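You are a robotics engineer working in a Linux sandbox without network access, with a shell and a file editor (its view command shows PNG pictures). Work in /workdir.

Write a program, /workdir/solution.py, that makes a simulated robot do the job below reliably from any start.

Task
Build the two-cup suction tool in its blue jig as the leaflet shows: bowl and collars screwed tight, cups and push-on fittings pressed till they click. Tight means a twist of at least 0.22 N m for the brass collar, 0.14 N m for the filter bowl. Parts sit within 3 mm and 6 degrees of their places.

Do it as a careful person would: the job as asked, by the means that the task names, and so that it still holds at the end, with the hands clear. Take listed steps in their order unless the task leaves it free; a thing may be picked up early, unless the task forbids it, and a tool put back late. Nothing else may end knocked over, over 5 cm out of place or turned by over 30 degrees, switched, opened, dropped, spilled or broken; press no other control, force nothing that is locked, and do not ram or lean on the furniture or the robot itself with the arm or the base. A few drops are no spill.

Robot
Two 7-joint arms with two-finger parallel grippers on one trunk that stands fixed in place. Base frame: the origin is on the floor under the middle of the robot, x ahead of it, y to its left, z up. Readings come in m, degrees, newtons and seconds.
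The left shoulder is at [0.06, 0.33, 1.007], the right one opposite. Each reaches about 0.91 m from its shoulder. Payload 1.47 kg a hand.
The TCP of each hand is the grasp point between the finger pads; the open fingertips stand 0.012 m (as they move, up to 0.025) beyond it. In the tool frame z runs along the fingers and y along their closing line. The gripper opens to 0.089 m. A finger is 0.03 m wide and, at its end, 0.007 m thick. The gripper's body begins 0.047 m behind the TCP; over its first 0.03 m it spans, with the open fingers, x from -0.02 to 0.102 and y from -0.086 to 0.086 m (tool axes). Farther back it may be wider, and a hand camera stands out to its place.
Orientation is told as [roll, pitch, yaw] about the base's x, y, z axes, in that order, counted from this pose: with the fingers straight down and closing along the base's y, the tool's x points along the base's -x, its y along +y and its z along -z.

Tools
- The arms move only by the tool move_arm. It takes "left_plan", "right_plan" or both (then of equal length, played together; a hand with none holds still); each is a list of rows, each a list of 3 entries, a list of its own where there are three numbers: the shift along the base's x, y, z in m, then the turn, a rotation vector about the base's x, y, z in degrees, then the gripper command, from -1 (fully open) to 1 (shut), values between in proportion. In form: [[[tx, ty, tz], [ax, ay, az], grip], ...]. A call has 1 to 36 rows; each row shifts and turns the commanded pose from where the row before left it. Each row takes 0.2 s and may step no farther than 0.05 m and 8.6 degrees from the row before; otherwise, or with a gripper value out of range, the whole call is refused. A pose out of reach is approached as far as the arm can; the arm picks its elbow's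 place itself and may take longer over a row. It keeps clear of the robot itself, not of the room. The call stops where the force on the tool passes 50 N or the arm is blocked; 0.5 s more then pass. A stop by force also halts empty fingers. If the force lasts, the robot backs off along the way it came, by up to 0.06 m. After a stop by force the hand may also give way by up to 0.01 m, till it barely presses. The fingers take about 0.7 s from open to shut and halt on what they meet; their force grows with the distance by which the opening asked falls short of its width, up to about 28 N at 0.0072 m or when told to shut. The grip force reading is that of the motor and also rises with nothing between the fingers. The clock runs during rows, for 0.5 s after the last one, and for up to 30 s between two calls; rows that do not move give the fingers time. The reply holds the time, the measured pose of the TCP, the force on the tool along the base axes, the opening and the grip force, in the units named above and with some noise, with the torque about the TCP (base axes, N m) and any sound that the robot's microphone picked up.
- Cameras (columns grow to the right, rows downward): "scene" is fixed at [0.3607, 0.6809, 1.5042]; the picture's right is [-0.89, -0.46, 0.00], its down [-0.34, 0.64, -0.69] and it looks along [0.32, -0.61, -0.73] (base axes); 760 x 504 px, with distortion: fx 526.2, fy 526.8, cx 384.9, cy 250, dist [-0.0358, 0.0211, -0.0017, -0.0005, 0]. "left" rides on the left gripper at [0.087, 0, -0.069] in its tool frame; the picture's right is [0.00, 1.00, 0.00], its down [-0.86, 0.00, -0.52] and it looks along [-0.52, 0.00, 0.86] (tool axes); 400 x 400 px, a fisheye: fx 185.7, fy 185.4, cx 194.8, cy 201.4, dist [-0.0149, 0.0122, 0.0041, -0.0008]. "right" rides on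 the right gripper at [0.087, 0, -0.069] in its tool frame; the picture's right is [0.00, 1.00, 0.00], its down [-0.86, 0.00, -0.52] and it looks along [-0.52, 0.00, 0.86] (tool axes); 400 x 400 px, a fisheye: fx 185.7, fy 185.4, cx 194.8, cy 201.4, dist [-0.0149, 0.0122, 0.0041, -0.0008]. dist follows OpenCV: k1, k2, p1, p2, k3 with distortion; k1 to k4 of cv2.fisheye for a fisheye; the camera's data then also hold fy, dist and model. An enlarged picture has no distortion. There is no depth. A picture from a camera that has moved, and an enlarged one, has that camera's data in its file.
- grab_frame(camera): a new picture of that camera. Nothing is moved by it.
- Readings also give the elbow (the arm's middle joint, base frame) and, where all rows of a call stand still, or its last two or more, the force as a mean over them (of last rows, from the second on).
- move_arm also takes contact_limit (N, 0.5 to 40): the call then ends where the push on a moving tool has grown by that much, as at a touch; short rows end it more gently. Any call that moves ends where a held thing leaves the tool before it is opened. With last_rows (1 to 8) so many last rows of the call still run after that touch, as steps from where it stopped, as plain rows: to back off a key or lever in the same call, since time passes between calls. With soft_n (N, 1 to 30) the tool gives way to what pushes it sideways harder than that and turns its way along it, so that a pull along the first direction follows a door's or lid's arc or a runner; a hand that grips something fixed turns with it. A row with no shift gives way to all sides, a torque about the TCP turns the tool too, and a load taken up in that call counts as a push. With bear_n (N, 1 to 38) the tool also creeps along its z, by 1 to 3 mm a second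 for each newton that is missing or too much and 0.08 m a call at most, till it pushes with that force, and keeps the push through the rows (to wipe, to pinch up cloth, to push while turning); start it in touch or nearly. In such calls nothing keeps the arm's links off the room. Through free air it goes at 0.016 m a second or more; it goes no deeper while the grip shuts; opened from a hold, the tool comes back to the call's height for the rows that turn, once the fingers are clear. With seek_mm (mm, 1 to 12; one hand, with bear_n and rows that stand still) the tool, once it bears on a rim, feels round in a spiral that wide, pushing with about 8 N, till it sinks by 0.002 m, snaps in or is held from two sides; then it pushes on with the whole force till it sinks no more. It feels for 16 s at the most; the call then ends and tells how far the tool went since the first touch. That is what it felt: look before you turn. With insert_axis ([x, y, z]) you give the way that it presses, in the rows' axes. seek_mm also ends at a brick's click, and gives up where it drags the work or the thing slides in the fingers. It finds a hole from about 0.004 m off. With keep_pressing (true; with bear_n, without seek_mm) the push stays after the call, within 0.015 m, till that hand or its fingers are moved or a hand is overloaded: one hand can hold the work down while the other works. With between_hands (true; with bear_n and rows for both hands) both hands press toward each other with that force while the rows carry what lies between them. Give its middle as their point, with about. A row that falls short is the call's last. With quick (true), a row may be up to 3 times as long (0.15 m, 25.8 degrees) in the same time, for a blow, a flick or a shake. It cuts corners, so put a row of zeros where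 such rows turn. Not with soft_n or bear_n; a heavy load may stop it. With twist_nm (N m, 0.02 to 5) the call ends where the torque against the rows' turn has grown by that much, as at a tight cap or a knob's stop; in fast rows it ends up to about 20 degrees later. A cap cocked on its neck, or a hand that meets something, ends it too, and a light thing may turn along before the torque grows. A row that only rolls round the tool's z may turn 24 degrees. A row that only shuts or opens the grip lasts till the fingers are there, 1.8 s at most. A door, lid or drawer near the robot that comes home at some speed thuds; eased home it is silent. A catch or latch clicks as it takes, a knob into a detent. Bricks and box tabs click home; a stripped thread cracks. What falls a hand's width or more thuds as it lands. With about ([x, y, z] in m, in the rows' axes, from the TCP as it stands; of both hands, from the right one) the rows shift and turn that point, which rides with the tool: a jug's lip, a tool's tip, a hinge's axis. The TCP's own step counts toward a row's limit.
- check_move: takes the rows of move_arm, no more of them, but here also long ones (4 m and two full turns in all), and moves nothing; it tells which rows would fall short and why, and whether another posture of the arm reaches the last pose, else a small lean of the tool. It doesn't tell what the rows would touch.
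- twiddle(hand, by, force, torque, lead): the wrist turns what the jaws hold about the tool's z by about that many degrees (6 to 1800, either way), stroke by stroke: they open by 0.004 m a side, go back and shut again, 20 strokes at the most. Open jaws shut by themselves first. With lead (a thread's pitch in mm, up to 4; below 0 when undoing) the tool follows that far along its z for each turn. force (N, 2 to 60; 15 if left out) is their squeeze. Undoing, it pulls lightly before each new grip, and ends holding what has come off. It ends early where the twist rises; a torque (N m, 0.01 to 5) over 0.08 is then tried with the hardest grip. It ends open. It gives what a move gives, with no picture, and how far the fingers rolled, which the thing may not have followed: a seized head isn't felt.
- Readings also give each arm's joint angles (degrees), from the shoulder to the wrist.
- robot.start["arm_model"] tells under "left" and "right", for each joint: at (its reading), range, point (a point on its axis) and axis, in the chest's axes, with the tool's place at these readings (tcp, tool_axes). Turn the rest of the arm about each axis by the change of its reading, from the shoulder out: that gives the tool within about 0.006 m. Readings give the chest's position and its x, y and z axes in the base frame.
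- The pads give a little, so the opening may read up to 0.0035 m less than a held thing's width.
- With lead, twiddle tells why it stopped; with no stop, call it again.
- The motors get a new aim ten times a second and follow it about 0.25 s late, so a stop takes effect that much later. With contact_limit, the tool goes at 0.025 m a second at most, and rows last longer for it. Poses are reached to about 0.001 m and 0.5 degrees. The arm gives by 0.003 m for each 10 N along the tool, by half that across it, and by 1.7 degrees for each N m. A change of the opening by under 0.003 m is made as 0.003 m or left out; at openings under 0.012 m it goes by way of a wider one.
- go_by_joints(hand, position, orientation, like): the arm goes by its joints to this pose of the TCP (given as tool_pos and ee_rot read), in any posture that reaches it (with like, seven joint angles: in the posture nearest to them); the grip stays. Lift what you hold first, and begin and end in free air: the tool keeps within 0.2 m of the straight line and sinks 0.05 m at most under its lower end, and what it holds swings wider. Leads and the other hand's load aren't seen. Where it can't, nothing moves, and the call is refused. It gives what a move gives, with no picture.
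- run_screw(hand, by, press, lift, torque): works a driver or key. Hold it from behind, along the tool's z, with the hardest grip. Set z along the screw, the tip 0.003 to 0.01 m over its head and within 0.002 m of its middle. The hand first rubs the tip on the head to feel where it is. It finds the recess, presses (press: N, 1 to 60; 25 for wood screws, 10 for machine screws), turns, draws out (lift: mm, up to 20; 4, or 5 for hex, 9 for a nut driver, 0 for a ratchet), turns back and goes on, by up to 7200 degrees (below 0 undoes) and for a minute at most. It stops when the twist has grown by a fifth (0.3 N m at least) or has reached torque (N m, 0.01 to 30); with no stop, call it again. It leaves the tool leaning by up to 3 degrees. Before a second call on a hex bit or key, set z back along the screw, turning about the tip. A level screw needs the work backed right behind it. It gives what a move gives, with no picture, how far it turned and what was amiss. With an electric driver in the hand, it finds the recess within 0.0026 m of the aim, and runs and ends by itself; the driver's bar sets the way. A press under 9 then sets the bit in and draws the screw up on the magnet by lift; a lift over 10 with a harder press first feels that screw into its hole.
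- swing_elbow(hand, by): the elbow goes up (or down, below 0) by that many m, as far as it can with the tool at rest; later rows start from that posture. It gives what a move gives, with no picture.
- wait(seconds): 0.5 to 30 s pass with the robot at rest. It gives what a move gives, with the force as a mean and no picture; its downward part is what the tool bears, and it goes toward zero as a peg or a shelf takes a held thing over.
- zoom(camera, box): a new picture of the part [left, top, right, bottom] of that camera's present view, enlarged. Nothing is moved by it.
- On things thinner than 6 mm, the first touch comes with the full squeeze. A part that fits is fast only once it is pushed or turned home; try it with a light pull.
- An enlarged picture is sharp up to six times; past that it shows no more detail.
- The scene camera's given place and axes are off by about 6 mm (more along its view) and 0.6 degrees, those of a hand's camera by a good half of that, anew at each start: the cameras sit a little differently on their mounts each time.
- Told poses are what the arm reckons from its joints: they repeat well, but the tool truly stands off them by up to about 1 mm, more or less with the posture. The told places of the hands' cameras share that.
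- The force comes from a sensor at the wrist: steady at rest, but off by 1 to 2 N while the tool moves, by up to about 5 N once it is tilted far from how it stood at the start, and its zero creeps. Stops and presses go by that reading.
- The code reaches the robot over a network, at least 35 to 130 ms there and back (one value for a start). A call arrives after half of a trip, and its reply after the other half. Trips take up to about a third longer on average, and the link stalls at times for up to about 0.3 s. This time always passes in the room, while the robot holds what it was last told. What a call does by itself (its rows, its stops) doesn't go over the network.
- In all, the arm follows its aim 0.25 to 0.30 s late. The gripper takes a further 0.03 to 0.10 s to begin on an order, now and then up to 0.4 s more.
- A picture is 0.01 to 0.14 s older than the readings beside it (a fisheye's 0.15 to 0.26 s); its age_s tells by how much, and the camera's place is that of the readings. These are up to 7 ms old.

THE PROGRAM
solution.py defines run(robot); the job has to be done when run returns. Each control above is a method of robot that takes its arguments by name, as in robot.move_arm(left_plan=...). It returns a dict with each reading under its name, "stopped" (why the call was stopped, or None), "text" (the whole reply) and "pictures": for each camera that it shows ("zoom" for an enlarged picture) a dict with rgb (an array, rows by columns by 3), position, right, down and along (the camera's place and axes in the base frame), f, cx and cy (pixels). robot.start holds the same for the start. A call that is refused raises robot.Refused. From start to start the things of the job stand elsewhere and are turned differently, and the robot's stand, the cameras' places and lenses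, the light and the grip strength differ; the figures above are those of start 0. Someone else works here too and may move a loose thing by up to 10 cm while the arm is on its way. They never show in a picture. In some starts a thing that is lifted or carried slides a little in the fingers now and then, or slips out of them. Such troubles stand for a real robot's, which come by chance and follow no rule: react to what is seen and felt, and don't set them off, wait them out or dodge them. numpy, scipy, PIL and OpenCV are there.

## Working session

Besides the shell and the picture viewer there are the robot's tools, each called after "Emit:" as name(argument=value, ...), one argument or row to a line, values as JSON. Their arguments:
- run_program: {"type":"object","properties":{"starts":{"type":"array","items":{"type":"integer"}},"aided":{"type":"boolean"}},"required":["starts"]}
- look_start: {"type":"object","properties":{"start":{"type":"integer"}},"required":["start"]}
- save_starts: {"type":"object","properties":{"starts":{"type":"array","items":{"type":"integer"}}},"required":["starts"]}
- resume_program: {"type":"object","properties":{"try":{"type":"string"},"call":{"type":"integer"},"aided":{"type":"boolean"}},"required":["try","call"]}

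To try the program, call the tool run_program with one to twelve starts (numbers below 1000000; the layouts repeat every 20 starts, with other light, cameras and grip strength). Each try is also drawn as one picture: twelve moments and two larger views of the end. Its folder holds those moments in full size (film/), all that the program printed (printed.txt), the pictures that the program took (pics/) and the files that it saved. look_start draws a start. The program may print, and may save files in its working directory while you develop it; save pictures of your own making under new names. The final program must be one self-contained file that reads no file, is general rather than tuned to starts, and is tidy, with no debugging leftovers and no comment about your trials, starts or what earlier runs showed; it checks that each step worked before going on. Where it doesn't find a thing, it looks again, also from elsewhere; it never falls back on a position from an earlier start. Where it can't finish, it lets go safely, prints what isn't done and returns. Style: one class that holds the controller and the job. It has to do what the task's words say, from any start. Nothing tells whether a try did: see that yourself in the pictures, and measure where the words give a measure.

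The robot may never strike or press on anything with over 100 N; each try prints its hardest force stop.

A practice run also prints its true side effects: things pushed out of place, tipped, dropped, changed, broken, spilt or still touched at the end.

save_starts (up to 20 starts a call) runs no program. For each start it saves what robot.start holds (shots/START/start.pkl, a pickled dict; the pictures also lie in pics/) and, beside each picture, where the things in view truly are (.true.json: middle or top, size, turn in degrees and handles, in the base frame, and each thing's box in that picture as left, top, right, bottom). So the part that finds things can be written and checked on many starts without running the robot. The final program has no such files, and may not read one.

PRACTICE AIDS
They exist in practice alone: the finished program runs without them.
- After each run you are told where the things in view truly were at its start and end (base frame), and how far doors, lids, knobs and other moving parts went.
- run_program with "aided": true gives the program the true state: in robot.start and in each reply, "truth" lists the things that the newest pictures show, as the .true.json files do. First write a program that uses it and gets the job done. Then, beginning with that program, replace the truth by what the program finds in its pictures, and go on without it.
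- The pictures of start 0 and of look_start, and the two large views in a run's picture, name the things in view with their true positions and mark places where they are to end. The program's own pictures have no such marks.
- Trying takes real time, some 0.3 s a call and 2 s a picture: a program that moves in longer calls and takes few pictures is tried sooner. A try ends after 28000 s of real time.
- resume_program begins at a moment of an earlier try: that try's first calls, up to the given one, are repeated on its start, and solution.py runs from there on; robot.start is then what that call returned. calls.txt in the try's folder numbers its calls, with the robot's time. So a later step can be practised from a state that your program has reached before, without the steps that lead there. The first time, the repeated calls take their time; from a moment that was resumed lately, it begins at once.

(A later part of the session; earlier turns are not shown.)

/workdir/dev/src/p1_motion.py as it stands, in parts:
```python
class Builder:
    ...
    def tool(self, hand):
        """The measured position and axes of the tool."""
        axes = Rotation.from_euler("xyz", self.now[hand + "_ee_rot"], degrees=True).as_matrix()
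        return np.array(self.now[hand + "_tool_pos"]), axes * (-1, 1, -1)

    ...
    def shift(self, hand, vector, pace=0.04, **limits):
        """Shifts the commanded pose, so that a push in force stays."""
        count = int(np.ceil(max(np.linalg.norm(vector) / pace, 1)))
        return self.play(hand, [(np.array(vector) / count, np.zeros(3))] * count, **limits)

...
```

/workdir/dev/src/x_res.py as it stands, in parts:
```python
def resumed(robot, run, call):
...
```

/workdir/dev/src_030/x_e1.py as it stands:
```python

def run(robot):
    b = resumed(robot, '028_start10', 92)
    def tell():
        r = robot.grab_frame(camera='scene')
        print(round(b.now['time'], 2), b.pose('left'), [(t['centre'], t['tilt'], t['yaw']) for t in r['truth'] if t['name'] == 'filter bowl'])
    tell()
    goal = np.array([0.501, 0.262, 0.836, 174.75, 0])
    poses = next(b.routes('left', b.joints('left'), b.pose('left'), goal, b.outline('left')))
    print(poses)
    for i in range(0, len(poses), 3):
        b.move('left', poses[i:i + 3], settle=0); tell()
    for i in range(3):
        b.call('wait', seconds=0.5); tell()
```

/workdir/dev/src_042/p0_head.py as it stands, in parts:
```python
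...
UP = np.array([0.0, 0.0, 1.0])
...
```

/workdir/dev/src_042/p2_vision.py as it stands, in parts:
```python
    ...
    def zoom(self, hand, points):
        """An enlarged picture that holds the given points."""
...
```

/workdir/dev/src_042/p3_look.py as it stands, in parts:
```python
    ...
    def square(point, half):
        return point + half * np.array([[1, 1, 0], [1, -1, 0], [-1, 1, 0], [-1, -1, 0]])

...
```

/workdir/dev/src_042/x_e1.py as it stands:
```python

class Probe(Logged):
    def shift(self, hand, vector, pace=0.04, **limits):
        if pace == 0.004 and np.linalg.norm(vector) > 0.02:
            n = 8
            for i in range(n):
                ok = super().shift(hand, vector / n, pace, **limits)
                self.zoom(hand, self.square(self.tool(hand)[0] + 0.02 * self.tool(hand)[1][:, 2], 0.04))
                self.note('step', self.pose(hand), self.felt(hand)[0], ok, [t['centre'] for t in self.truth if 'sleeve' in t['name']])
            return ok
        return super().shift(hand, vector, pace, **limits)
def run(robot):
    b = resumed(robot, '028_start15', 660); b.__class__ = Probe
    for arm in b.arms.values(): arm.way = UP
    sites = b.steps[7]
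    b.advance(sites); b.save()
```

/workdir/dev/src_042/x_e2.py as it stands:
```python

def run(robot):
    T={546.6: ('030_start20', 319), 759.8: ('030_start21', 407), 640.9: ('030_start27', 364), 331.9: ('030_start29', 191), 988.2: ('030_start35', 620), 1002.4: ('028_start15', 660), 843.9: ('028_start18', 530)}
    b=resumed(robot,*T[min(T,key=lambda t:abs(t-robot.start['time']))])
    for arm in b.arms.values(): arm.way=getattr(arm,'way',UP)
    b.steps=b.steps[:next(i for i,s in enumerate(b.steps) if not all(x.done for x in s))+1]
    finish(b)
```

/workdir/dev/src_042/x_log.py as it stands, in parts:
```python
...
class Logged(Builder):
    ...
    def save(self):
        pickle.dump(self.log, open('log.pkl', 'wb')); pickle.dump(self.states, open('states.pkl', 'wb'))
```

```bash
cd /workdir/dev; cat t39.py; OMP_NUM_THREADS=1 python3 t39.py 048_start83 "tool bar" 1080 1200; OMP_NUM_THREADS=1 python3 t39.py 048_start83 "bellows cup" 1080 1200; cat mkres.py src/x_e2.py src/x_e1.py
```

```text
import sys,pickle,numpy as np
L=pickle.load(open(f'/workdir/runs/{sys.argv[1]}/log.pkl','rb'))
for i,e in enumerate(L):
    if int(sys.argv[3])<=e['call']<=int(sys.argv[4]):
        print(i,e['tag'],e['call'],round(e['time'],1),e['hand'],e['tool'][0].round(3),[(t['centre'],t['tilt'],t.get('turn')) for t in e['truth'] or [] if sys.argv[2] in t['name']])
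188 sight 1086 1975.0 right [ 0.555 -0.037  0.934] [([0.63, 0.09, 0.825], 0, None)]
189 sight 1087 1975.0 right [ 0.555 -0.037  0.934] [([0.63, 0.09, 0.825], 0, None)]
190 examine 1096 1987.3 right [ 0.629 -0.036  0.984] [([0.63, 0.09, 0.825], 0, None)]
191 come_down 1100 1990.6 right [ 0.64  -0.031  1.006] [([0.63, 0.09, 0.825], 0, None)]
192 look_again 1134 2030.8 left [0.709 0.389 0.835] [([0.631, 0.082, 0.83], 2, None)]
193 sight 1141 2044.0 left [0.557 0.216 0.932] [([0.631, 0.082, 0.83], 2, None)]
194 sight 1142 2044.0 left [0.557 0.216 0.932] [([0.631, 0.082, 0.83], 2, None)]
195 examine 1158 2061.9 left [0.632 0.209 0.981] [([0.631, 0.082, 0.83], 2, None)]
196 come_down 1162 2065.3 left [0.631 0.208 1.002] [([0.631, 0.082, 0.83], 2, None)]
188 sight 1086 1975.0 right [ 0.555 -0.037  0.934] [([0.708, 0.389, 0.752], 0, None), ([0.556, -0.036, 0.916], 0, None)]
189 sight 1087 1975.0 right [ 0.555 -0.037  0.934] [([0.708, 0.389, 0.752], 0, None), ([0.556, -0.036, 0.916], 0, None)]
190 examine 1096 1987.3 right [ 0.629 -0.036  0.984] [([0.708, 0.389, 0.752], 0, None), ([0.63, -0.035, 0.898], 0, None)]
191 come_down 1100 1990.6 right [ 0.64  -0.031  1.006] [([0.708, 0.389, 0.752], 0, None), ([0.63, -0.035, 0.898], 0, None)]
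192 look_again 1134 2030.8 left [0.709 0.389 0.835] [([0.708, 0.389, 0.752], 0, None), ([0.631, -0.041, 0.905], 2, None)]
193 sight 1141 2044.0 left [0.557 0.216 0.932] [([0.555, 0.217, 0.917], 0, None), ([0.631, -0.041, 0.905], 2, None)]
194 sight 1142 2044.0 left [0.557 0.216 0.932] [([0.555, 0.217, 0.917], 0, None), ([0.631, -0.041, 0.905], 2, None)]
195 examine 1158 2061.9 left [0.632 0.209 0.981] [([0.63, 0.209, 0.899], 2, None), ([0.631, -0.041, 0.905], 2, None)]
196 come_down 1162 2065.3 left [0.631 0.208 1.002] [([0.63, 0.209, 0.899], 2, None), ([0.631, -0.041, 0.905], 2, None)]
import sys,re
T={}
for a in sys.argv[1:]:
    run,call=a.split(':'); line=[l for l in open(f'/workdir/runs/{run}/calls.txt') if l.startswith(call+' ')][0]
    T[float(line.split()[1])]=(run,int(call))
open('src/x_e2.py','w').write(f'''
def run(robot):
    T={T!r}
    b=resumed(robot,*T[min(T,key=lambda t:abs(t-robot.start['time']))])
    for arm in b.arms.values(): arm.way=getattr(arm,'way',UP)
    b.steps=b.steps[:{'' if False else 'next(i for i,s in enumerate(b.steps) if not all(x.done for x in s))+1'}]
    finish(b)
''')
print(T)

def run(robot):
    T={1495.9: ('043_start72', 940), 1488.7: ('043_start75', 910)}
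    b=resumed(robot,*T[min(T,key=lambda t:abs(t-robot.start['time']))])
    for arm in b.arms.values(): arm.way=getattr(arm,'way',UP)
    b.steps=b.steps[:next(i for i,s in enumerate(b.steps) if not all(x.done for x in s))+1]
    finish(b)

def run(robot):
    b = resumed(robot, '043_start72', 968); h = 'right'
    b.arms[h].opening = 0.044
    start = b.tool(h)[0]; inward = unit((b.arms[h].shoulder - start) * (1, 1, 0)); way = unit(0.2 * inward - UP)
    def tell(*a):
        print(*a, (b.tool(h)[0] - start) / MM, b.now['right_force'], b.now.get('right_mean force'), round(b.now['time'], 1), b.clicked, b.now['stopped'])
    def load():
        for k in range(13): b.shift(h, 0.002 * way)
        tell('loaded')
    b.play(h, [(np.zeros(3), np.zeros(3))] * 30, bear_n=38, insert_axis=way.tolist()); tell('bear30')
    load()
    b.play(h, [(np.zeros(3), np.zeros(3))] * 10, bear_n=38, insert_axis=way.tolist()); tell('bear10')
    load()
    b.play(h, [(0.002 * way, np.zeros(3))] * 10 + [(np.zeros(3), np.zeros(3))] * 3); tell('rows')
    b.shift(h, 0.05 * UP, 0.01); b.shift(h, 0.05 * UP, 0.01)
```

```bash
cd /workdir/dev; cat > src/x_e1.py <<'EOF'

def run(robot):
    b = resumed(robot, '048_start83', 1125); h = 'right'
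    b.arms[h].opening = 0.044
    def tell(*a):
        n = b.now
        b.robot.grab_frame(camera='scene')
        print(*a, b.tool(h)[0], n['right_ee_rot'], n['right_force'], n['right_moment'], n['right_width'], n['right_finger_force'], n.get('stopped'), [(t['centre'], t['tilt']) for t in b.truth if t['name'] in ('tool bar', 'bellows cup')][:2])
    tell('start')
    b.zoom(h, b.square(b.tool(h)[0] - 0.02 * UP, 0.06))
    b.robot.zoom(camera='scene', box=[330, 150, 530, 300])
    print(b.arms[h].way)
    for k in range(8):
        b.shift(h, 0.003 * b.arms[h].way); tell(k)
    b.save()
EOF
sh mk.sh x_e1.py; cat mk.sh; cat src/p6_plan.py
```

```text
2211 ../solution.py
cd /workdir/dev; python3 build.py ../solution.py p0_head.py p0b_kinds.py p1_motion.py p2_vision.py p3_look.py p4_find.py p5_parts.py p6_plan.py p7_act.py p8_job.py x_log.py x_res.py ${1:-x_run.py} && python3 -c "import ast;ast.parse(open('/workdir/solution.py').read())" && wc -l ../solution.py

    # ---- planning: which hand takes a part, how, and where to

    def yaws(self, hand, point, first=0.0, spacing=15.0):
        """The yaws of a series that a wrist can take at a point."""
        least = heading(point - self.arms[hand].shoulder) + 15
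        return np.arange(least + (first - least) % spacing, least + 330, spacing)

    def strain(self, hand, poses):
        """How hard it is for an arm to come down to poses, and how like they are to ones that went wrong."""
        low, high = self.solve(hand, np.vstack([poses, raised(poses, HOVER + 0.02)]))[1].reshape(2, -1)
        alike = [(np.abs(poses - pose) < (0.06, 0.06, 1, 25, 12)).all(1) for other, pose in self.shunned if other == hand]
        return np.maximum(low, high) + 2.5 * sum(alike)

    def way_out(self, pose):
        """The direction in which a hand leaves a pose: up, or back along its fingers from under the bar."""
        tips = pose[:3] + hand_points(40)[hand_points(40)[:, 2] > 0] @ attitude(pose).T
        bar = placed(BAR[:1], self.jig.position, self.jig.axes, 0.003)
        under = pose[2] < self.jig.position[2] - 0.01 and hidden(tips, pose[:3] + 10 * UP, bar).any()
        return -attitude(pose)[:, 2] if under else UP

    def crowding(self, pose, width, without=(), heights=(0, 0.012, 0.025, 0.04, 0.055, HOVER)):
        """How tight it is for a hand to come down to a pose: infinite where it would touch something."""
        points, way = hand_points(round(width / MM)), self.way_out(pose)
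        poses = np.array([raised(pose, height, way) for height in heights])
        if self.clearance(poses[:1], points[::5], without, MM)[0] < 0:
            return np.inf
        pads, rest = (self.clearance(poses, points[which], without).min() for which in (points[:, 2] > -0.02, points[:, 2] <= -0.02))
        if pads < 0.0002 or rest < 0.0005:
            return np.inf
        return max(1 - pads / 0.006, 0) ** 2 + 3 * max(1 - rest / 0.012, 0) ** 2 + 8 * (rest < 0.003)

    @staticmethod
    def cheapest(options, extra, most=60):
        """The option that costs least with an extra that is slow to reckon, or None."""
        best = None
        for option in sorted((o for o in options if np.isfinite(o.cost)), key=lambda o: o.cost)[:most]:
            if best and option.cost >= best.cost:
                break
            option.cost += extra(option)
            if option.cost < (best.cost if best else np.inf):
                best = option
        return best

    def approach(self, grasp, part):
        """Chooses how far the fingers open for a grasp, and tells how tight that is."""
        for spare, cost in ((0.016, 0), (0.009, 1.5)):
            grasp.opening = grasp.width + spare
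            cost += self.crowding(grasp.pose, grasp.opening, [part])
            if np.isfinite(cost):
                break
        return cost

    def grasps(self, part, tipping=False, thorough=False):
        """The best grasp of a part for each hand, each tilt and, unless it stands on a round end, each side."""
        known, found = KINDS[part.kind], []
        standing = known.round and abs(part.axes[2, 2]) > 0.5
        level = [axis for axis in range(2 if tipping else 3) if abs(part.axes[2, axis]) < 0.5]
        tilts = TIPPING_TILTS if tipping else STEEP_TILTS if thorough else TILTS
        for hand in HANDS:
            groups = []
            for axis, tilt in product(level[:1] if standing else level, tilts):
                yaws = self.yaws(hand, part.position, heading(part.axes[:, axis]) + 90, 15 if standing else 180)
                skews = SKEWS if thorough and not standing else (0,)
                options = [Record(**vars(pinch(part, yaw + skew, tilt, tipping, offset)), skew=skew)
                           for yaw, skew, offset in product(yaws, skews, OFFSETS if thorough else OFFSETS[:1])
                           if offset != BY_CORNER or (abs(skew) < 20 and (standing or axis == 2 or not known.round))]
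                if tipping and abs(part.axes[2, 2]) < 0.5:
                    options = [o for o in options if o.normal[2] > 0.9 or (known.either_way and o.normal[2] < -0.9)]
                for option in options:
                    option.hand, option.part = hand, part
                    option.cost = (max(-tilt, 0) / 45) ** 2 + (0 if tipping else (tilt / 35) ** 2) + 2 * (axis == 2)
                    option.cost += bool(option.offset[0]) + 2 * option.offset[1] + (option.offset == BY_CORNER) + abs(option.skew) / 6
                groups.append(options)
            every = [option for options in groups for option in options]
            if every:
                for option, strain in zip(every, self.strain(hand, np.array([option.pose for option in every]))):
                    option.cost += strain
            found += [self.cheapest(options, lambda option: self.approach(option, part), 200) for options in groups]
        return list(filter(None, found))

    def site_poses(self, hand, site, grasp, spacing=15.0):
        """The poses at which a held part is let down on its site."""
        point, first = self.on_bar(site, site.rest).position, 0.0
        if not KINDS[site.kind].round:
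            first, spacing = heading(self.jig.axes[:, 0]) + 90 * (abs(grasp.held.axes[1, 0]) > 0.5), 180
        return setting(grasp.held, grasp.normal, point, self.yaws(hand, point, first, spacing))

    def letting_go(self, option, site, width):
        """Chooses how far above its site a part is let go, and tells what that costs."""
        slides = site.twist is None and site.entry - site.rest > 0.03
        costs = {}
        for drop in (0, 0.002, 0.008, 0.015, 0.022, 0.03) if slides else (0,):
            heights = np.arange(drop, max(site.entry - site.rest + 0.03, HOVER), 0.012)
            costs[drop] = 60 * drop + max(self.crowding(option.pose, width + spare, [site], heights) for spare in (0, 0.012))
            if costs[drop] < 60 * drop + 1:
                break
        option.drop = min(costs, key=costs.get)
        return costs[option.drop]

    def direct_move(self, part, site):
        """The best way to take an upright part straight to its site, or None."""
        def place(grasp):
            poses = self.site_poses(grasp.hand, site, grasp)
            options = [Record(pose=pose, cost=strain + abs(pose[3] - grasp.pose[3]) / 400)
                       for pose, strain in zip(poses, self.strain(grasp.hand, poses))]
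            grasp.goal = self.cheapest(options, lambda option: self.letting_go(option, site, grasp.width))
            return grasp.goal.cost if grasp.goal else np.inf

        return self.cheapest(self.grasps(part), place)

    def spots(self, part):
        """Free points on the table before and beside the jig, with what each costs."""
        x, y = np.meshgrid(np.arange(self.table.front + 0.055, self.jig.position[0] + 0.06, 0.015),
                           self.jig.position[1] + np.arange(-0.42, 0.42, 0.015))
        points = np.stack([x.ravel(), y.ravel(), np.full(x.size, self.table.z)], 1)
        room = self.gap(points[:, None] + 0.004 * UP, self.obstacles([part]), 0.075)
        costs = 4 * (1 - room / 0.075) ** 2 + 8 * points[:, 1] ** 2 + 4 * np.maximum(points[:, 0] - 0.6, 0)
        costs += 8 * np.maximum(1 - (points[:, 0] - self.table.front) / 0.16, 0) ** 2
        costs += 2 * np.linalg.norm(points - middle(part), axis=1)
        costs[room < KINDS[part.kind].girth.max() / 2 + 0.016] = np.inf
        chosen = []
        while np.isfinite(costs).any() and len(chosen) < 16:
            chosen.append((points[costs.argmin()], costs.min()))
            costs[np.linalg.norm(points - chosen[-1][0], axis=1) < 0.045] = np.inf
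        return chosen

    def outlook(self, part, instead, site):
        """What it would cost to get on with a part that rested elsewhere."""
        loose, self.loose = self.loose, [part] + [other for other in self.loose if other is not instead]
        if upright(part):
            costs = [move.cost for move in filter(None, [self.direct_move(part, site)])]
        else:
            later = 5 if abs(part.axes[2, 2]) < 0.5 else 15
            costs = [later + grasp.cost for grasp in self.grasps(part, True)]
        self.loose = loose
        return min(costs, default=40)

    def staging_move(self, grasps, site):
        """The best way to put a part down on the table, so that it can be got on with, or None."""
        options, outlooks = [], {}
        spots = self.spots(grasps[0].part) if grasps else []
        for grasp in sorted(grasps, key=lambda grasp: grasp.cost)[:5]:
            trials = [(index, yaw) for index, (point, _) in enumerate(spots) for yaw in self.yaws(grasp.hand, point, spacing=20)]
            if not trials:
                continue
            indices, yaws = map(np.array, zip(*trials))
            poses = setting(grasp.held, grasp.normal, np.array([spots[i][0] for i in indices]), yaws)
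            for index, pose, strain in zip(indices, poses, self.strain(grasp.hand, poses)):
                result = in_room(grasp.held, pose[:3], attitude(pose))
                facing = 0 if KINDS[result.kind].either_way else 1 + result.axes[0, 2]
                cost = grasp.cost + spots[index][1] + strain + facing + abs(pose[3] - grasp.pose[3]) / 400
                options.append(Record(grasp=grasp, pose=pose, result=result, index=index, cost=cost))

        def extra(option):
            grasp, result = option.grasp, option.result
            cost = self.crowding(option.pose, grasp.width + 0.014, [grasp.part])
            plain = KINDS[result.kind].round and abs(result.axes[2, 2]) > 0.5
            key = (option.index, *np.round(result.axes[2]), 0 if plain else round(option.pose[3]))
            if np.isfinite(cost) and key not in outlooks:
                outlooks[key] = self.outlook(result, grasp.part, site) if len(outlooks) < 8 else np.inf
            return cost + outlooks.get(key, np.inf)

        best = self.cheapest(options, extra, 400)
        if best:
            best.grasp.goal, best.grasp.cost = best, best.cost
        return best and best.grasp

    def leanings(self, part):
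        """The hands, yaws and tilts in which the shut fingertips best get near a part's top."""
        top, found = np.append(middle(part)[:2], top_of(solids_of(part)[0])), {}
        for hand, aside in product(HANDS, ((0, 0, 0), (0.012, 0, 0), (0, 0.02, 0), (0, -0.02, 0))):
            poses = touching(top + aside, 0, self.yaws(hand, top, spacing=7.5), range(-40, 75, 5))
            for pose, strain in zip(poses, self.strain(hand, poses)):
                if np.isfinite(strain) and not np.isfinite(found.get((hand, *pose[3:]), np.inf)):
                    found[hand, pose[3], pose[4]] = strain + self.crowding(pose, 0, [part])
        return sorted((key for key in found if np.isfinite(found[key])), key=found.get)[:120]

    def shoving(self, part):
        """The best way to shove a part with the shut fingers toward where a hand can take it, or None."""
        points, solids, leanings = self.cargo(part), self.obstacles([part]), self.leanings(part)
        moves = []
        for far, angle in product((0.025, 0.05, 0.09), range(0, 360, 15) if leanings else ()):
            way = far * turn([0, 0, angle])[:, 0]
            room = self.gap(points + np.linspace(0, 1, 12)[:, None, None] * way, solids, 0.004)
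            if room.min() >= min(room[0], 0.002) - 0.0005 and self.on_table(middle(part) + way, 0.05):
                beside = abs((middle(part) + way - self.jig.position) @ self.jig.axes[:, 1])
                moves.append(Record(part=part, way=way, opening=0, cost=20 * far + 50 * max(0.24 - beside, 0)))

        def blocking(touch):
            poses = between(touch.pose, touch.end, 0.008)[::-1]
            cost = self.crowding(touch.pose, 0, [part]) + self.crowding(touch.end, 0, [part])
            return cost if np.isfinite(cost) and all(np.isfinite(self.crowding(p, 0, [part], (0,))) for p in poses) else np.inf

        def extra(move):
            touches = []
            for hand in {key[0] for key in leanings}:
                poses = np.array([behind(points, unit(move.way), *key[1:], share) for key in leanings if key[0] == hand
                                  for share in (0.15, 0.45, 0.72)])
                ends = raised(poses, 1, move.way + GAP * unit(move.way))
                costs = np.maximum(self.strain(hand, poses), self.strain(hand, ends)) + np.tile((0, 1, 3), len(poses) // 3)
                costs += 4 * (1 - np.abs(attitude(poses)[..., 1] @ unit(move.way)))
                touches += [Record(hand=hand, pose=pose, end=end, cost=cost) for pose, end, cost in zip(poses, ends, costs)]
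            touch = self.cheapest(touches, blocking, 150)
            if touch is None:
                return np.inf
            move.hand, move.pose, move.end = touch.hand, touch.pose, touch.end
            moved_on = shifted(part, np.append(move.way / MM, (0, 0, 0)), part.position)
            loose, self.loose = self.loose, [other for other in self.loose if other is not part]
            outlook, self.loose = min([grasp.cost for grasp in self.grasps(moved_on)] + [20]), loose
            return touch.cost / 2 + outlook

        return self.cheapest(moves, extra, 80)

    def relocation(self, part, site):
        """The best way to bring a part as it rests to a better spot, or None."""
        grasps = self.grasps(part)
        if min((grasp.cost for grasp in grasps), default=np.inf) > 6:
            grasps = self.grasps(part, thorough=True)
        return self.staging_move(grasps, site) or self.shoving(part)

    def next_move(self, part, site):
        """The next transfer that brings a part nearer to its site, or None."""
        best = self.direct_move(part, site) if upright(part) else self.staging_move(self.grasps(part, True), site)
        if best and best.cost < (6 if upright(part) else 11):
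            return best
        other = self.relocation(part, site)
        return other if other and (not best or other.cost < best.cost - 1) else best

    def look_ahead(self):
        """Marks the newly found parts that will be hard to get at once the steps before theirs are done."""
        loose, steps, self.steps = self.loose, self.steps, leaflet_steps()
        for sites in self.steps:
            for part in loose:
                if part.kind == sites[0].kind and not hasattr(part, "urgency"):
                    part.urgency = 3 * (min((grasp.cost for grasp in self.grasps(part)), default=np.inf) > 6)
            self.loose = [part for part in self.loose if part.kind != sites[0].kind]
            for site in sites:
                site.foot = site.seat
        self.loose, self.steps = loose, steps

    def stroke(self, site):
        """The hand and the row of poses with which a threaded part is turned farthest, or None."""
        part, options = self.on_bar(site, site.rest), []
        for hand, tilt in product(HANDS, TILTS):
            grasp = pinch(part, 0, tilt)
            poses = self.site_poses(hand, site, grasp, 10)[::-1]
            strain = self.strain(hand, poses)
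            options.append(Record(hand=hand, grasp=grasp, poses=poses, strain=strain,
                                  cost=20 / max((strain < 3).sum(), 1e-9) + abs(tilt) / 30))

        def shortening(option):
            heights = (site.seat - site.rest, 0, 0.02)
            free = [strain < 3 and self.crowding(pose, option.grasp.width + 0.01, [site], heights) < 2
                    for pose, strain in zip(option.poses, option.strain)]
            ends = np.flatnonzero(np.diff([False, *free, False])).reshape(-1, 2)
            first, last = max(ends, key=lambda end: end[1] - end[0], default=(0, 0))
            option.poses = option.poses[first:last]
            return 20 / (last - first) - 20 / len(np.flatnonzero(option.strain < 3)) if last - first > 3 else np.inf

        return self.cheapest(options, shortening)

    def push(self, site):
        """The hand and the pose with which the fingertips bear on a part's top, or None."""
        part, options = self.on_bar(site, site.foot), []
        block = solids_of(part)[0]
        for hand in HANDS:
            poses = touching(block.centre + block.half[2] * UP, site.tips, self.yaws(hand, part.position), TILTS)
            options += [Record(hand=hand, pose=pose, cost=strain + (pose[4] / 20) ** 2 + 0.5 * self.arms[hand].parked
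                               + abs(pose[3] - self.pose(hand)[3]) / 400) for pose, strain in zip(poses, self.strain(hand, poses))]
        return self.cheapest(options, lambda option: self.crowding(option.pose, site.tips, [site]), 150)
```

Emit:
resume_program(
  try="runs/048_start83",
  call=1125,
  aided=true,
)

```text
start 83: the program ran to its end; ended at 2026 s after 19 calls; force stops 0; side effects: none; picture: runs/049_start83/film.png
truly, at the start (base frame, m): guide bush middle [0.576, 0.466, 0.748], turned -135.0 degrees; stem spring middle [0.492, -0.004, 0.752], turned 158.0 degrees; stem sleeve middle [0.456, 0.081, 0.753], turned 1.0 degrees; guide bush middle [0.555, -0.028, 0.748], turned -85.0 degrees; stem spring middle [0.645, -0.215, 0.752], turned -120.0 degrees; stem sleeve middle [0.544, 0.058, 0.753], turned -10.0 degrees; filter element middle [0.664, 0.563, 0.755], turned -77.0 degrees; brass collar middle [0.548, 0.124, 0.746], turned 49.0 degrees; bellows cup middle [0.708, 0.389, 0.752], turned -82.0 degrees; brass collar middle [0.579, -0.365, 0.746], turned -175.0 degrees; bellows cup middle [0.469, -0.1, 0.752], turned -21.0 degrees; filter bowl middle [0.585, -0.165, 0.757], turned -148.0 degrees; vacuum sensor middle [0.428, 0.266, 0.752], turned -111.0 degrees; vacuum ejector middle [0.652, -0.153, 0.753], turned -108.0 degrees; bronze silencer middle [0.64, -0.262, 0.749], turned -82.0 degrees; tool bar middle [0.63, 0.09, 0.825], turned -90.0 degrees
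truly, at the end (base frame, m): guide bush middle [0.63, 0.216, 0.814], turned -135.0 degrees; stem spring middle [0.63, 0.215, 0.834], turned 157.0 degrees; stem sleeve middle [0.629, 0.215, 0.859], turned 1.0 degrees; guide bush middle [0.63, -0.034, 0.814], turned -84.0 degrees; stem spring middle [0.63, -0.035, 0.834], turned -102.0 degrees; stem sleeve middle [0.63, -0.034, 0.859], turned -10.0 degrees; filter element middle [0.63, 0.151, 0.83], turned -78.0 degrees; brass collar middle [0.63, 0.215, 0.878], turned 57.0 degrees; bellows cup middle [0.708, 0.389, 0.752], turned -82.0 degrees; brass collar middle [0.63, -0.035, 0.878], turned 172.0 degrees; bellows cup middle [0.63, -0.035, 0.897], turned -16.0 degrees; filter bowl middle [0.63, 0.15, 0.83], turned 174.0 degrees; vacuum sensor middle [0.63, 0.09, 0.824], turned -57.0 degrees; vacuum ejector middle [0.63, 0.03, 0.824], turned 90.0 degrees; bronze silencer middle [0.63, 0.03, 0.846], turned 88.0 degrees; tool bar middle [0.63, 0.09, 0.825], turned -90.0 degrees
start [ 0.639 -0.031  0.935] [-0.4, 11.9, -150.0] [0.1, 2.2, 2.3] [-0.1, 0.15, -0.02] 0.0464 0.0 stopped in row 5 (right hand): the arm was blocked; the commanded pose is now the measured one [([0.708, 0.389, 0.752], 0), ([0.63, -0.035, 0.897], 0)]
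[0. 0. 1.]
0 [ 0.639 -0.031  0.933] [-0.5, 11.7, -149.9] [-0.2, 2.8, -7.6] [-0.07, -0.01, 0.02] 0.052 27.5 None [([0.708, 0.389, 0.752], 0), ([0.63, -0.035, 0.898], 0)]
1 [ 0.64  -0.03   0.936] [-0.2, 11.8, -149.8] [0.7, 5.2, -10.5] [-0.21, -0.18, -0.03] 0.052 26.5 None [([0.708, 0.389, 0.752], 0), ([0.631, -0.034, 0.9], 1)]
2 [ 0.64  -0.029  0.938] [0.0, 11.9, -149.7] [1.3, 5.9, -11.1] [-0.32, -0.26, -0.04] 0.0516 26.3 None [([0.708, 0.389, 0.752], 0), ([0.63, -0.034, 0.902], 1)]
3 [ 0.641 -0.033  0.945] [0.0, 12.1, -150.1] [0.3, -0.6, -7.3] [-0.34, -0.19, -0.14] 0.0512 26.4 None [([0.708, 0.389, 0.752], 0), ([0.631, -0.037, 0.91], 4)]
4 [ 0.64  -0.031  0.951] [-0.4, 12.2, -150.0] [0.0, 0.8, 0.8] [-0.12, 0.02, -0.03] 0.0436 0.0 stopped in row 1 (right hand): the held thing left the tool; the commanded pose is now the measured one [([0.708, 0.389, 0.752], 0), ([0.63, -0.035, 0.897], 0)]
5 [ 0.64  -0.031  0.954] [-0.4, 12.1, -150.0] [0.2, 0.9, 0.4] [-0.11, 0.03, -0.02] 0.0436 0.1 stopped in row 1 (right hand): the held thing left the tool; the commanded pose is now the measured one [([0.708, 0.389, 0.752], 0), ([0.63, -0.035, 0.897], 0)]
6 [ 0.641 -0.031  0.957] [-0.4, 12.1, -150.0] [0.2, 0.8, 0.2] [-0.08, 0.02, -0.02] 0.0436 0.1 None [([0.708, 0.389, 0.752], 0), ([0.63, -0.035, 0.897], 0)]
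7 [ 0.64  -0.031  0.96 ] [-0.4, 12.1, -150.0] [0.4, 0.8, 0.5] [-0.1, 0.06, 0.0] 0.0436 0.1 None [([0.708, 0.389, 0.752], 0), ([0.63, -0.035, 0.897], 0)]
```

```bash
cd /workdir/dev/src; cat p2_vision.py p3_look.py p5_parts.py
```

```text
    # ---- cameras: pictures and the fitting of edges

    def view(self, hand, picture):
        """A picture with its camera's corrected place, ready for measuring."""
        image = cv2.GaussianBlur(picture["rgb"].astype(np.float32), (0, 0), 0.7)
        told = np.array([picture["right"], picture["down"], picture["along"]]).T
        view = Record(hand=hand, image=image / np.median(image), f=picture["f"], told=(picture["position"], told),
                      middle=np.array([picture["cx"], picture["cy"]]), tool=self.tool(hand),
                      fingers=placed(hand_solids(self.width(hand))[5:] + hand_solids(0)[:1], *self.tool(hand), 1.5 * MM))
        return self.corrected(view, self.arms[hand].eye)

    @staticmethod
    def corrected(view, eye):
        position, axes = view.told
        view.position, view.axes = position + axes @ eye[:3] * MM, axes @ turn(eye[3:])
        return view

    def zoom(self, hand, points):
        """An enlarged picture that holds the given points."""
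        arm = self.arms[hand]
        arm.lens = arm.lens or self.robot.grab_frame(camera=hand)["pictures"][hand]
        position, axes = self.tool(hand)
        local = (points - position - axes @ CAMERA_AT) @ axes @ CAMERA_AXES
        flat = np.clip(local[:, :2] / np.maximum(local[:, 2:], 0.02), -1.4, 1.4)
        middle, half = (flat.max(0) + flat.min(0)) / 2, max(np.ptp(flat, axis=0).max() / 2, 0.17)
        corners = middle + half * np.array([[[-1, -1], [-1, 1]], [[1, -1], [1, 1]]])
        radius = np.linalg.norm(corners, axis=2, keepdims=True) + 1e-9
        bent = corners / radius * np.arctan(radius) * arm.lens["f"] + (arm.lens["cx"], arm.lens["cy"])
        edges = bent[0, :, 0].max(), bent[:, 0, 1].max(), bent[1, :, 0].min(), bent[:, 1, 1].min()
        reply = self.robot.zoom(camera=hand, box=[int(round(v)) for v in np.clip(edges, 0, 400)])
        return self.view(hand, reply["pictures"]["zoom"])

    @staticmethod
    def edges(view, solids, others=()):
        """The points of the solids' edges that a view should show, with their normals in it."""
        scale = np.linalg.norm(solids[0].centre - view.position) / view.f
        spacing = max(4 * scale, 0.8 * MM)
        found = [contours(solid, view.position, spacing) for solid in solids]
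        points, ways = np.vstack([f[0] for f in found]), np.vstack([f[1] for f in found])
        open_to_view = np.repeat([s.paint == "inner" and unit(view.position - s.centre) @ s.axes[:, 2] > 0.65
                                  for s in solids], [len(f[0]) for f in found])
        places = pixels(view, points)
        along = pixels(view, points + 0.1 * MM * ways) - places
        keep = ((places > 6) & (places < np.array(view.image.shape[1::-1]) - 6)).all(1)
        keep &= open_to_view | ~hidden(points, view.position, solids)
        keep &= ~hidden(points, view.position, [*others, *view.fingers])
        return Record(view=view, points=points[keep], normals=unit(along[keep][:, ::-1] * (1, -1)),
                      length=keep.sum() * spacing / MM)

    @staticmethod
    def contrast(edge, places):
        """From 0 to 1: how clearly the picture changes across the edges, put at these places."""
        image, normals = edge.view.image, 1.5 * edge.normals
        across = np.linalg.norm(sample(image, places + normals) - sample(image, places - normals), axis=-1)
        normals = normals[:, ::-1] * (1, -1)
        along = np.linalg.norm(sample(image, places + normals) - sample(image, places - normals), axis=-1)
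        excess = np.maximum(across - along, 0)
        return excess / (excess + 0.2)

    @staticmethod
    def seek(edge, places, reach):
        """The offsets in pixels from places to the likeliest edges across them, and their weights."""
        steps = np.arange(-np.ceil(2 * reach + 2), np.ceil(2 * reach + 2) + 0.1, 0.5)
        lines = places[:, None] + steps[:, None] * edge.normals[:, None]
        aside = (edge.normals[:, ::-1] * (1, -1))[:, None]
        profile = sum(sample(edge.view.image, lines + side * aside) for side in (-1.5, 0, 1.5)) / 3
        slope = np.linalg.norm(profile[:, 4:] - profile[:, :-4], axis=2)
        left, mid, right = slope[:, :-2], slope[:, 1:-1], slope[:, 2:]
        merit = mid / (mid + 0.15) * ((mid >= left) & (mid > right)) * np.exp(-0.5 * (steps[3:-3] / reach) ** 2)
        index = np.arange(len(places)), merit.argmax(1)
        left, mid, right = left[index], mid[index], right[index]
        offsets = steps[3:-3][index[1]] + 0.25 * np.clip((right - left) / (2 * mid - left - right + 1e-9), -1, 1)
        return offsets, (mid / (mid + 0.15)) ** 2 * (merit[index] > 0.02)

    def fit(self, edges, where, spread, start=None, reaches=(4, 3, 2, 1.5, 1.5)):
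        """The change that lays edges best onto their pictures, and the share that then lies on one.

        where(edge, change) gives an edge's pixels; spread tells how far each unknown may well be off.
        """
        spread = np.array(spread, float)
        change = np.zeros(len(spread)) if start is None else np.array(start, float)
        free = np.flatnonzero(spread)
        for reach in reaches:
            places = [where(edge, change) for edge in edges]
            offsets, weights = map(np.concatenate, zip(*(self.seek(e, p, reach) for e, p in zip(edges, places))))
            slopes = np.array([np.concatenate([((where(e, change + nudge) - p) * e.normals).sum(1) / 0.01
                                               for e, p in zip(edges, places)])
                               for nudge in 0.01 * np.eye(len(spread))[free]]).T
            step = np.zeros(len(free))
            for _ in range(4):
                trust = weights / (1 + ((offsets - slopes @ step) / (0.5 * reach)) ** 2) ** 2
                normal = slopes.T @ (slopes * trust[:, None]) + np.diag(spread[free] ** -2)
                step = np.linalg.solve(normal, slopes.T @ (trust * offsets) - change[free] / spread[free] ** 2)
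            change[free] += step
        share = np.mean((np.abs(offsets - slopes @ step) < 1.5) & (weights > 0.12)) if len(offsets) else 0.0
        return change, share

    def search(self, edge, where, changes):
        """The one of many changes that brings edges onto the most contrast."""
        places = np.array([where(edge, change) for change in changes])
        return changes[self.contrast(edge, places).mean(1).argmax()]

    # ---- cameras: where to look from

    def viewpoints(self, hand, point, bearings, tilts, ranges, slants):
        """Poses from which a hand's camera looks at a point, each with its strain and line of sight.

        A bearing is a yaw counted from the arm's direction; a slant lies between fingers and sight.
        """
        bearing, tilt, far, slant = (a.ravel() for a in np.meshgrid(bearings, tilts, ranges, np.radians(slants)))
        poses = np.zeros((len(far), 5))
        poses[:, 3], poses[:, 4] = heading(point - self.arms[hand].shoulder) + bearing, tilt
        axes = attitude(poses)
        sight = np.cos(slant)[:, None] * axes[..., 2] - np.sin(slant)[:, None] * axes[..., 0]
        poses[:, :3] = point - far[:, None] * sight - axes @ CAMERA_AT
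        return poses, self.solve(hand, poses)[1], sight

    def go_to_best(self, hand, poses, costs):
        """Travels to the cheapest pose that is clear and can be got to."""
        tried = 0
        for index in np.argsort(costs)[:min(np.isfinite(costs).sum(), 60)]:
            if self.clearance(poses[index][None], self.outline(hand), far=0.03)[0] > 0.025:
                if self.travel(hand, poses[index], must=False):
                    return True
                tried += 1
                if tried == 4:
                    break
        return False

    def look_down(self, hand, point, height, bearings=(150, 180, 210)):
        """Brings a hand's camera as nearly above a point as it will go."""
        poses, strain, sight = self.viewpoints(hand, point, bearings, (10, 20, 30, 40), height, (10, 20))
        turning = np.abs(poses[:, 3] - self.pose(hand)[3]) / 400
        return self.go_to_best(hand, poses, strain + 6 * np.hypot(*sight[:, :2].T) ** 2 + turning)

    def look_aslant(self, hand, point, bearings):
        """Brings a hand's camera near a point, to look at it from halfway between above and beside."""
        poses, strain, sight = self.viewpoints(hand, point, bearings, (-20, -10, 0, 10), (0.2, 0.24), (10, 20))
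        return self.go_to_best(hand, poses, strain + 10 * np.abs(sight[:, 2] + 0.8))

    @staticmethod
    def square(point, half):
        return point + half * np.array([[1, 1, 0], [1, -1, 0], [-1, 1, 0], [-1, -1, 0]])

    def bar_views(self, hand):
        """Pictures of both halves of the bar from four sides."""
        views, jig = [], self.jig
        for bearings, lean in (((20, 35, 50), -20), ((100, 120, 140), 10), ((170, 190, 210), 35), ((310, 325, 340), -20)):
            poses, strain, _ = self.viewpoints(hand, jig.position, bearings, lean + np.arange(-15, 16, 5),
                                               (0.26, 0.29, 0.33), (5, 15, 25))
            far = np.linalg.norm(poses[:, :3] - jig.position, axis=1)
            if self.go_to_best(hand, poses, strain + np.abs(poses[:, 4] - lean) / 20 + 10 * far):
                for side in (-1, 1):
                    ends = np.array([[x, y * side, z] for x, y, z in ((-30, 0, 0), (30, 0, 0), (-30, 158, 0), (30, 158, 0), (0, 135, 100))])
                    views.append(self.zoom(hand, jig.position + ends * MM @ jig.axes.T))
        return views

    # ---- finding parts

    def prepare(self, view, level):
        """Readies a view for finding parts that rest at a level; tells whether it shows enough of the table.

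        Clear are the pixels that nothing hides at that level; plain are those of them whose
        colour can be trusted, with neither the floor nor the leaflet behind.
        """
        places = np.stack(np.meshgrid(*map(np.arange, view.image.shape[1::-1])), -1)
        points, fixed = on_level(view, places, self.table.z), self.obstacles([*self.loose, self.leaflet])
        load = self.arms[view.hand].load
        near = view.fingers + ([] if load is None else placed(solids_of(load), *view.tool, 0.003))
        table = self.on_table(points, 0.004) & ~cover(view, solids_of(self.leaflet, margin=0.007) if self.leaflet else [])
        bare = table & ~cover(view, fixed + near)
        if bare.mean() < 0.08:
            return False
        view.level, view.clear = level, ~cover(view, [s for s in fixed if top_of(s) > level + 0.003] + near)
        view.plain, view.scale = view.clear & table, view.f * MM / ((points[bare].mean(0) - view.position) @ view.axes[:, 2])
        view.evidence = self.evidence(self.tints(view, bare), view.plain)
        return True

    def on_table(self, points, margin):
        aside = np.abs(points[..., 1] - self.jig.position[1])
        return (points[..., 0] > self.table.front + margin) & (aside < BENCH - margin)

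    def tints(self, view, bare):
        """Brightness and two hues of each pixel against the table round it."""
        small = cv2.resize(view.image, None, fx=0.25, fy=0.25, interpolation=cv2.INTER_AREA)
        seen = cv2.resize(bare.astype(np.uint8), small.shape[1::-1], interpolation=cv2.INTER_NEAREST) > 0
        usual = np.median(small[seen], 0)
        small = np.clip(np.where(seen[..., None], 150 * small / usual, 150), 1, 255).round().astype(np.uint8)
        reach = int(min(14 * view.scale, 60)) + 1
        small = cv2.medianBlur(np.pad(small, ((reach,), (reach,), (0,)), constant_values=150), 2 * reach + 1)
        ground = cv2.blur(small[reach:-reach, reach:-reach] / 150, (5, 5)) * usual
        ratio = np.log((view.image / cv2.resize(ground, bare.shape[::-1]) + 0.1) / 1.1)
        return ratio @ HUES

    @staticmethod
    def evidence(tints, mask):
        """For each paint a map, from -1 up, of how much likelier it is than the table or anything else."""
        logs = {paint: -4 * np.log1p((((tints - mean) / spread) ** 2).sum(2) / 5) - np.log(spread).sum()
                for paint, (mean, spread) in PAINTS.items()}
        other = np.logaddexp(logs.pop("table"), 0.5)
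        return {paint: (np.clip((log - other) / 3, -1, 2) * mask).astype(np.float32) for paint, log in logs.items()}

    def match(self, view, body, slack=14):
        """Slides a part's painted outline over the evidence: its best score, and the part there."""
        far = np.linalg.norm(middle(body) - view.position)
        centre = pixels(view, middle(body))
        scale = np.linalg.norm(pixels(view, on_level(view, centre, view.level + 0.012) + MM * np.eye(3)) - centre, axis=1).max()
        half, slack = int(34 * scale), int(slack * scale)
        shrink = max(scale / 0.8, 1)
        solids = sorted(solids_of(body, "look"), key=lambda s: -np.linalg.norm(s.centre - view.position))
        size = int(2 * half / shrink) + 1
        solids = [s for s in solids if s.paint != "inner"]
        labels, paints = np.zeros((size, size), np.uint8), sorted({s.paint for s in solids})
        for solid in solids:
            if solid.paint != "hole" or np.linalg.norm(solid.centre - view.position) < far:
                corners = (silhouette(view, solid) - centre + half) / shrink
                cv2.fillConvexPoly(labels, np.round(16 * corners).astype(np.int32), paints.index(solid.paint) + 1, shift=4)
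        steps = np.arange(size + 2 * int(slack / shrink)) * shrink - half - int(slack / shrink) * shrink
        window = (np.stack(np.meshgrid(steps, steps), -1) + centre).astype(np.float32)
        scores = sum(cv2.matchTemplate(cv2.remap(view.evidence[paint], window, None, cv2.INTER_LINEAR),
                                       (labels == index + 1).astype(np.float32), cv2.TM_CCORR)
                     for index, paint in enumerate(paints) if paint != "hole")
        _, score, _, place = cv2.minMaxLoc(scores)
        point = on_level(view, centre + steps[list(place)] + half, middle(body)[2])
        found = Record(kind=body.kind, position=body.position + point - middle(body), axes=body.axes)
        return score * (shrink / scale) ** 2, score / max((labels > 0).sum(), 1), found

    def refine(self, view, body, slack):
        """A resting part laid onto its edges in a picture, the share of them that fits, and their length."""
        turning = not KINDS[body.kind].round or abs(body.axes[2, 2]) < 0.5
        pivot, others = middle(body), solids_of(self.jig)
        edge = self.edges(view, solids_of(body, "look"), others)
        if len(edge.points) < 20:
            return body, 0.0, 0.0

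        def where(edge, change):
            return pixels(view, moved(edge.points, change, pivot))

        shifts = np.pad(grid(slack, 1.5, 2), ((0, 0), (0, 4)))
        steps = pixels(view, pivot + shifts[:, :3] * MM) - pixels(view, pivot)
        turns = np.outer((-12, -6, 0, 6, 12) if turning else (0,), np.eye(6)[5])
        scores = np.array([self.contrast(edge, where(edge, spin) + steps[:, None]).mean(1) for spin in turns])
        best = np.unravel_index(scores.argmax(), scores.shape)
        body = shifted(body, turns[best[0]] + shifts[best[1]], pivot)
        pivot, edge = middle(body), self.edges(view, solids_of(body, "look"), others)
        change, share = self.fit([edge], where, [3, 3, 0, 0, 0, 6 * turning], reaches=(3, 2, 1.5, 1.5))
        return shifted(body, change, pivot), share, edge.length

    def explain(self, view, kind, point):
        """The resting part of a kind that best explains the colours and edges round a point, or None."""
        guesses = []
        for group in postures(kind):
            matches = [self.match(view, resting(kind, axes, point)) for axes in group]
            scores = np.array([match[0] for match in matches])
            peaks = (scores >= np.roll(scores, 1)) & (scores >= np.roll(scores, -1)) | (scores > 0.97 * scores.max())
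            for index, slack in product([i for i in np.argsort(-scores) if peaks[i] and scores[i] > 50][:4], (1.5, 6)):
                body, share, length = self.refine(view, matches[index][2], slack)
                score, fill, _ = self.match(view, body, 0)
                body.merit, body.quality = score + 5 * length * (share - 0.7), share * np.clip(2 * fill + 0.3, 0, 1)
                guesses.append(body)
        return max(guesses, key=lambda body: body.merit, default=None)

    def find_parts(self, view, kinds):
        """The loose parts that a picture shows, each with a weight: how well it shows them."""
        guesses, parts = [], []
        for kind in kinds:
            known = KINDS[kind]
            blurred = cv2.GaussianBlur(view.evidence[known.mark], (0, 0), 2 * view.scale)
            _, _, stats, centres = cv2.connectedComponentsWithStats((blurred > 0.15).astype(np.uint8))
            for centre in centres[1:][stats[1:, cv2.CC_STAT_AREA] > 50 * view.scale ** 2]:
                point = on_level(view, centre, view.level + known.girth.min() / 2) - known.girth.min() / 2 * UP
                guesses.append(self.explain(view, kind, point))
        taken = np.zeros_like(view.clear)
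        for body in sorted(filter(None, guesses), key=lambda body: -body.merit):
            mask = cover(view, solids_of(body))
            if (mask & taken).sum() < 0.25 * mask.sum():
                taken |= cv2.dilate(mask.astype(np.uint8), np.ones((5, 5))) > 0
                body.quality *= self.share_on(view, view.clear, body) ** 2 * min(4 * self.share_on(view, view.plain, body), 1)
                sight = view.position - middle(body)
                body.weight = body.quality ** 2 * unit(sight)[2] * min(view.f * MM / np.linalg.norm(sight), 2)
                if body.quality > 0.3 and body.merit > 80 and self.supported(body, view.level):
                    parts.append(body)
        return parts

    @staticmethod
    def share_on(view, mask, body):
        """The share of a part's outline that lies on a mask of a picture."""
        block = solids_of(body)[0]
        return min((cover(view, [block]) & mask).sum() / cv2.contourArea(silhouette(view, block)), 1)

    def supported(self, body, level):
        """Whether the table or the jig is there to bear a part that rests at a level."""
        under = np.append(middle(body)[:2], level - 0.001)
        if level > self.table.z:
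            return self.gap(under[None, None], solids_of(self.jig), 0.01)[0] < 0.003
        return self.on_table(under, -0.004)

    def take_in(self, view):
        """Brings the list of loose parts up to date with a picture."""
        if not self.prepare(view, self.table.z):
            return
        found, kept = self.find_parts(view, COUNTS), []
        for old in self.loose:
            same = [new for new in found if np.linalg.norm(middle(new) - middle(old)) < 0.017]
            if same:
                found = [new for new in found if not any(new is other for other in same)]
                if same[0].weight > 0.8 * old.weight:
                    vars(old).update(vars(same[0]))
                    found += same[1:]
            elif self.on_bench(old) and self.share_on(view, view.plain, old) > 0.6 and self.match(view, old, 3)[1] < 0.05:
                self.last_seen = middle(old)
                continue
            kept.append(old)
        self.loose = kept + found

    def search_jig(self, view, kind, sightings):
        """Looks for a part on the jig's plate and bar; it counts once two views from different sides agree."""
        for level in self.table.z + np.array([PLATE_TOP, BAR_TOP]):
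            for part in self.find_parts(view, [kind]) if self.prepare(view, level) else []:
                part.sight, part.urgency = unit(view.position - middle(part)), 2
                if part.quality < 0.55:
                    continue
                same = [other for other in sightings if np.linalg.norm(middle(part) - middle(other)) < 0.004
                        and part.axes[2] @ other.axes[2] > 0.9 and part.sight @ other.sight < 0.95]
                sightings.append(part)
                if same and all(np.linalg.norm(middle(part) - middle(other)) > 0.017 for other in self.loose):
                    self.loose.append(max([part] + same, key=lambda body: body.quality))
```

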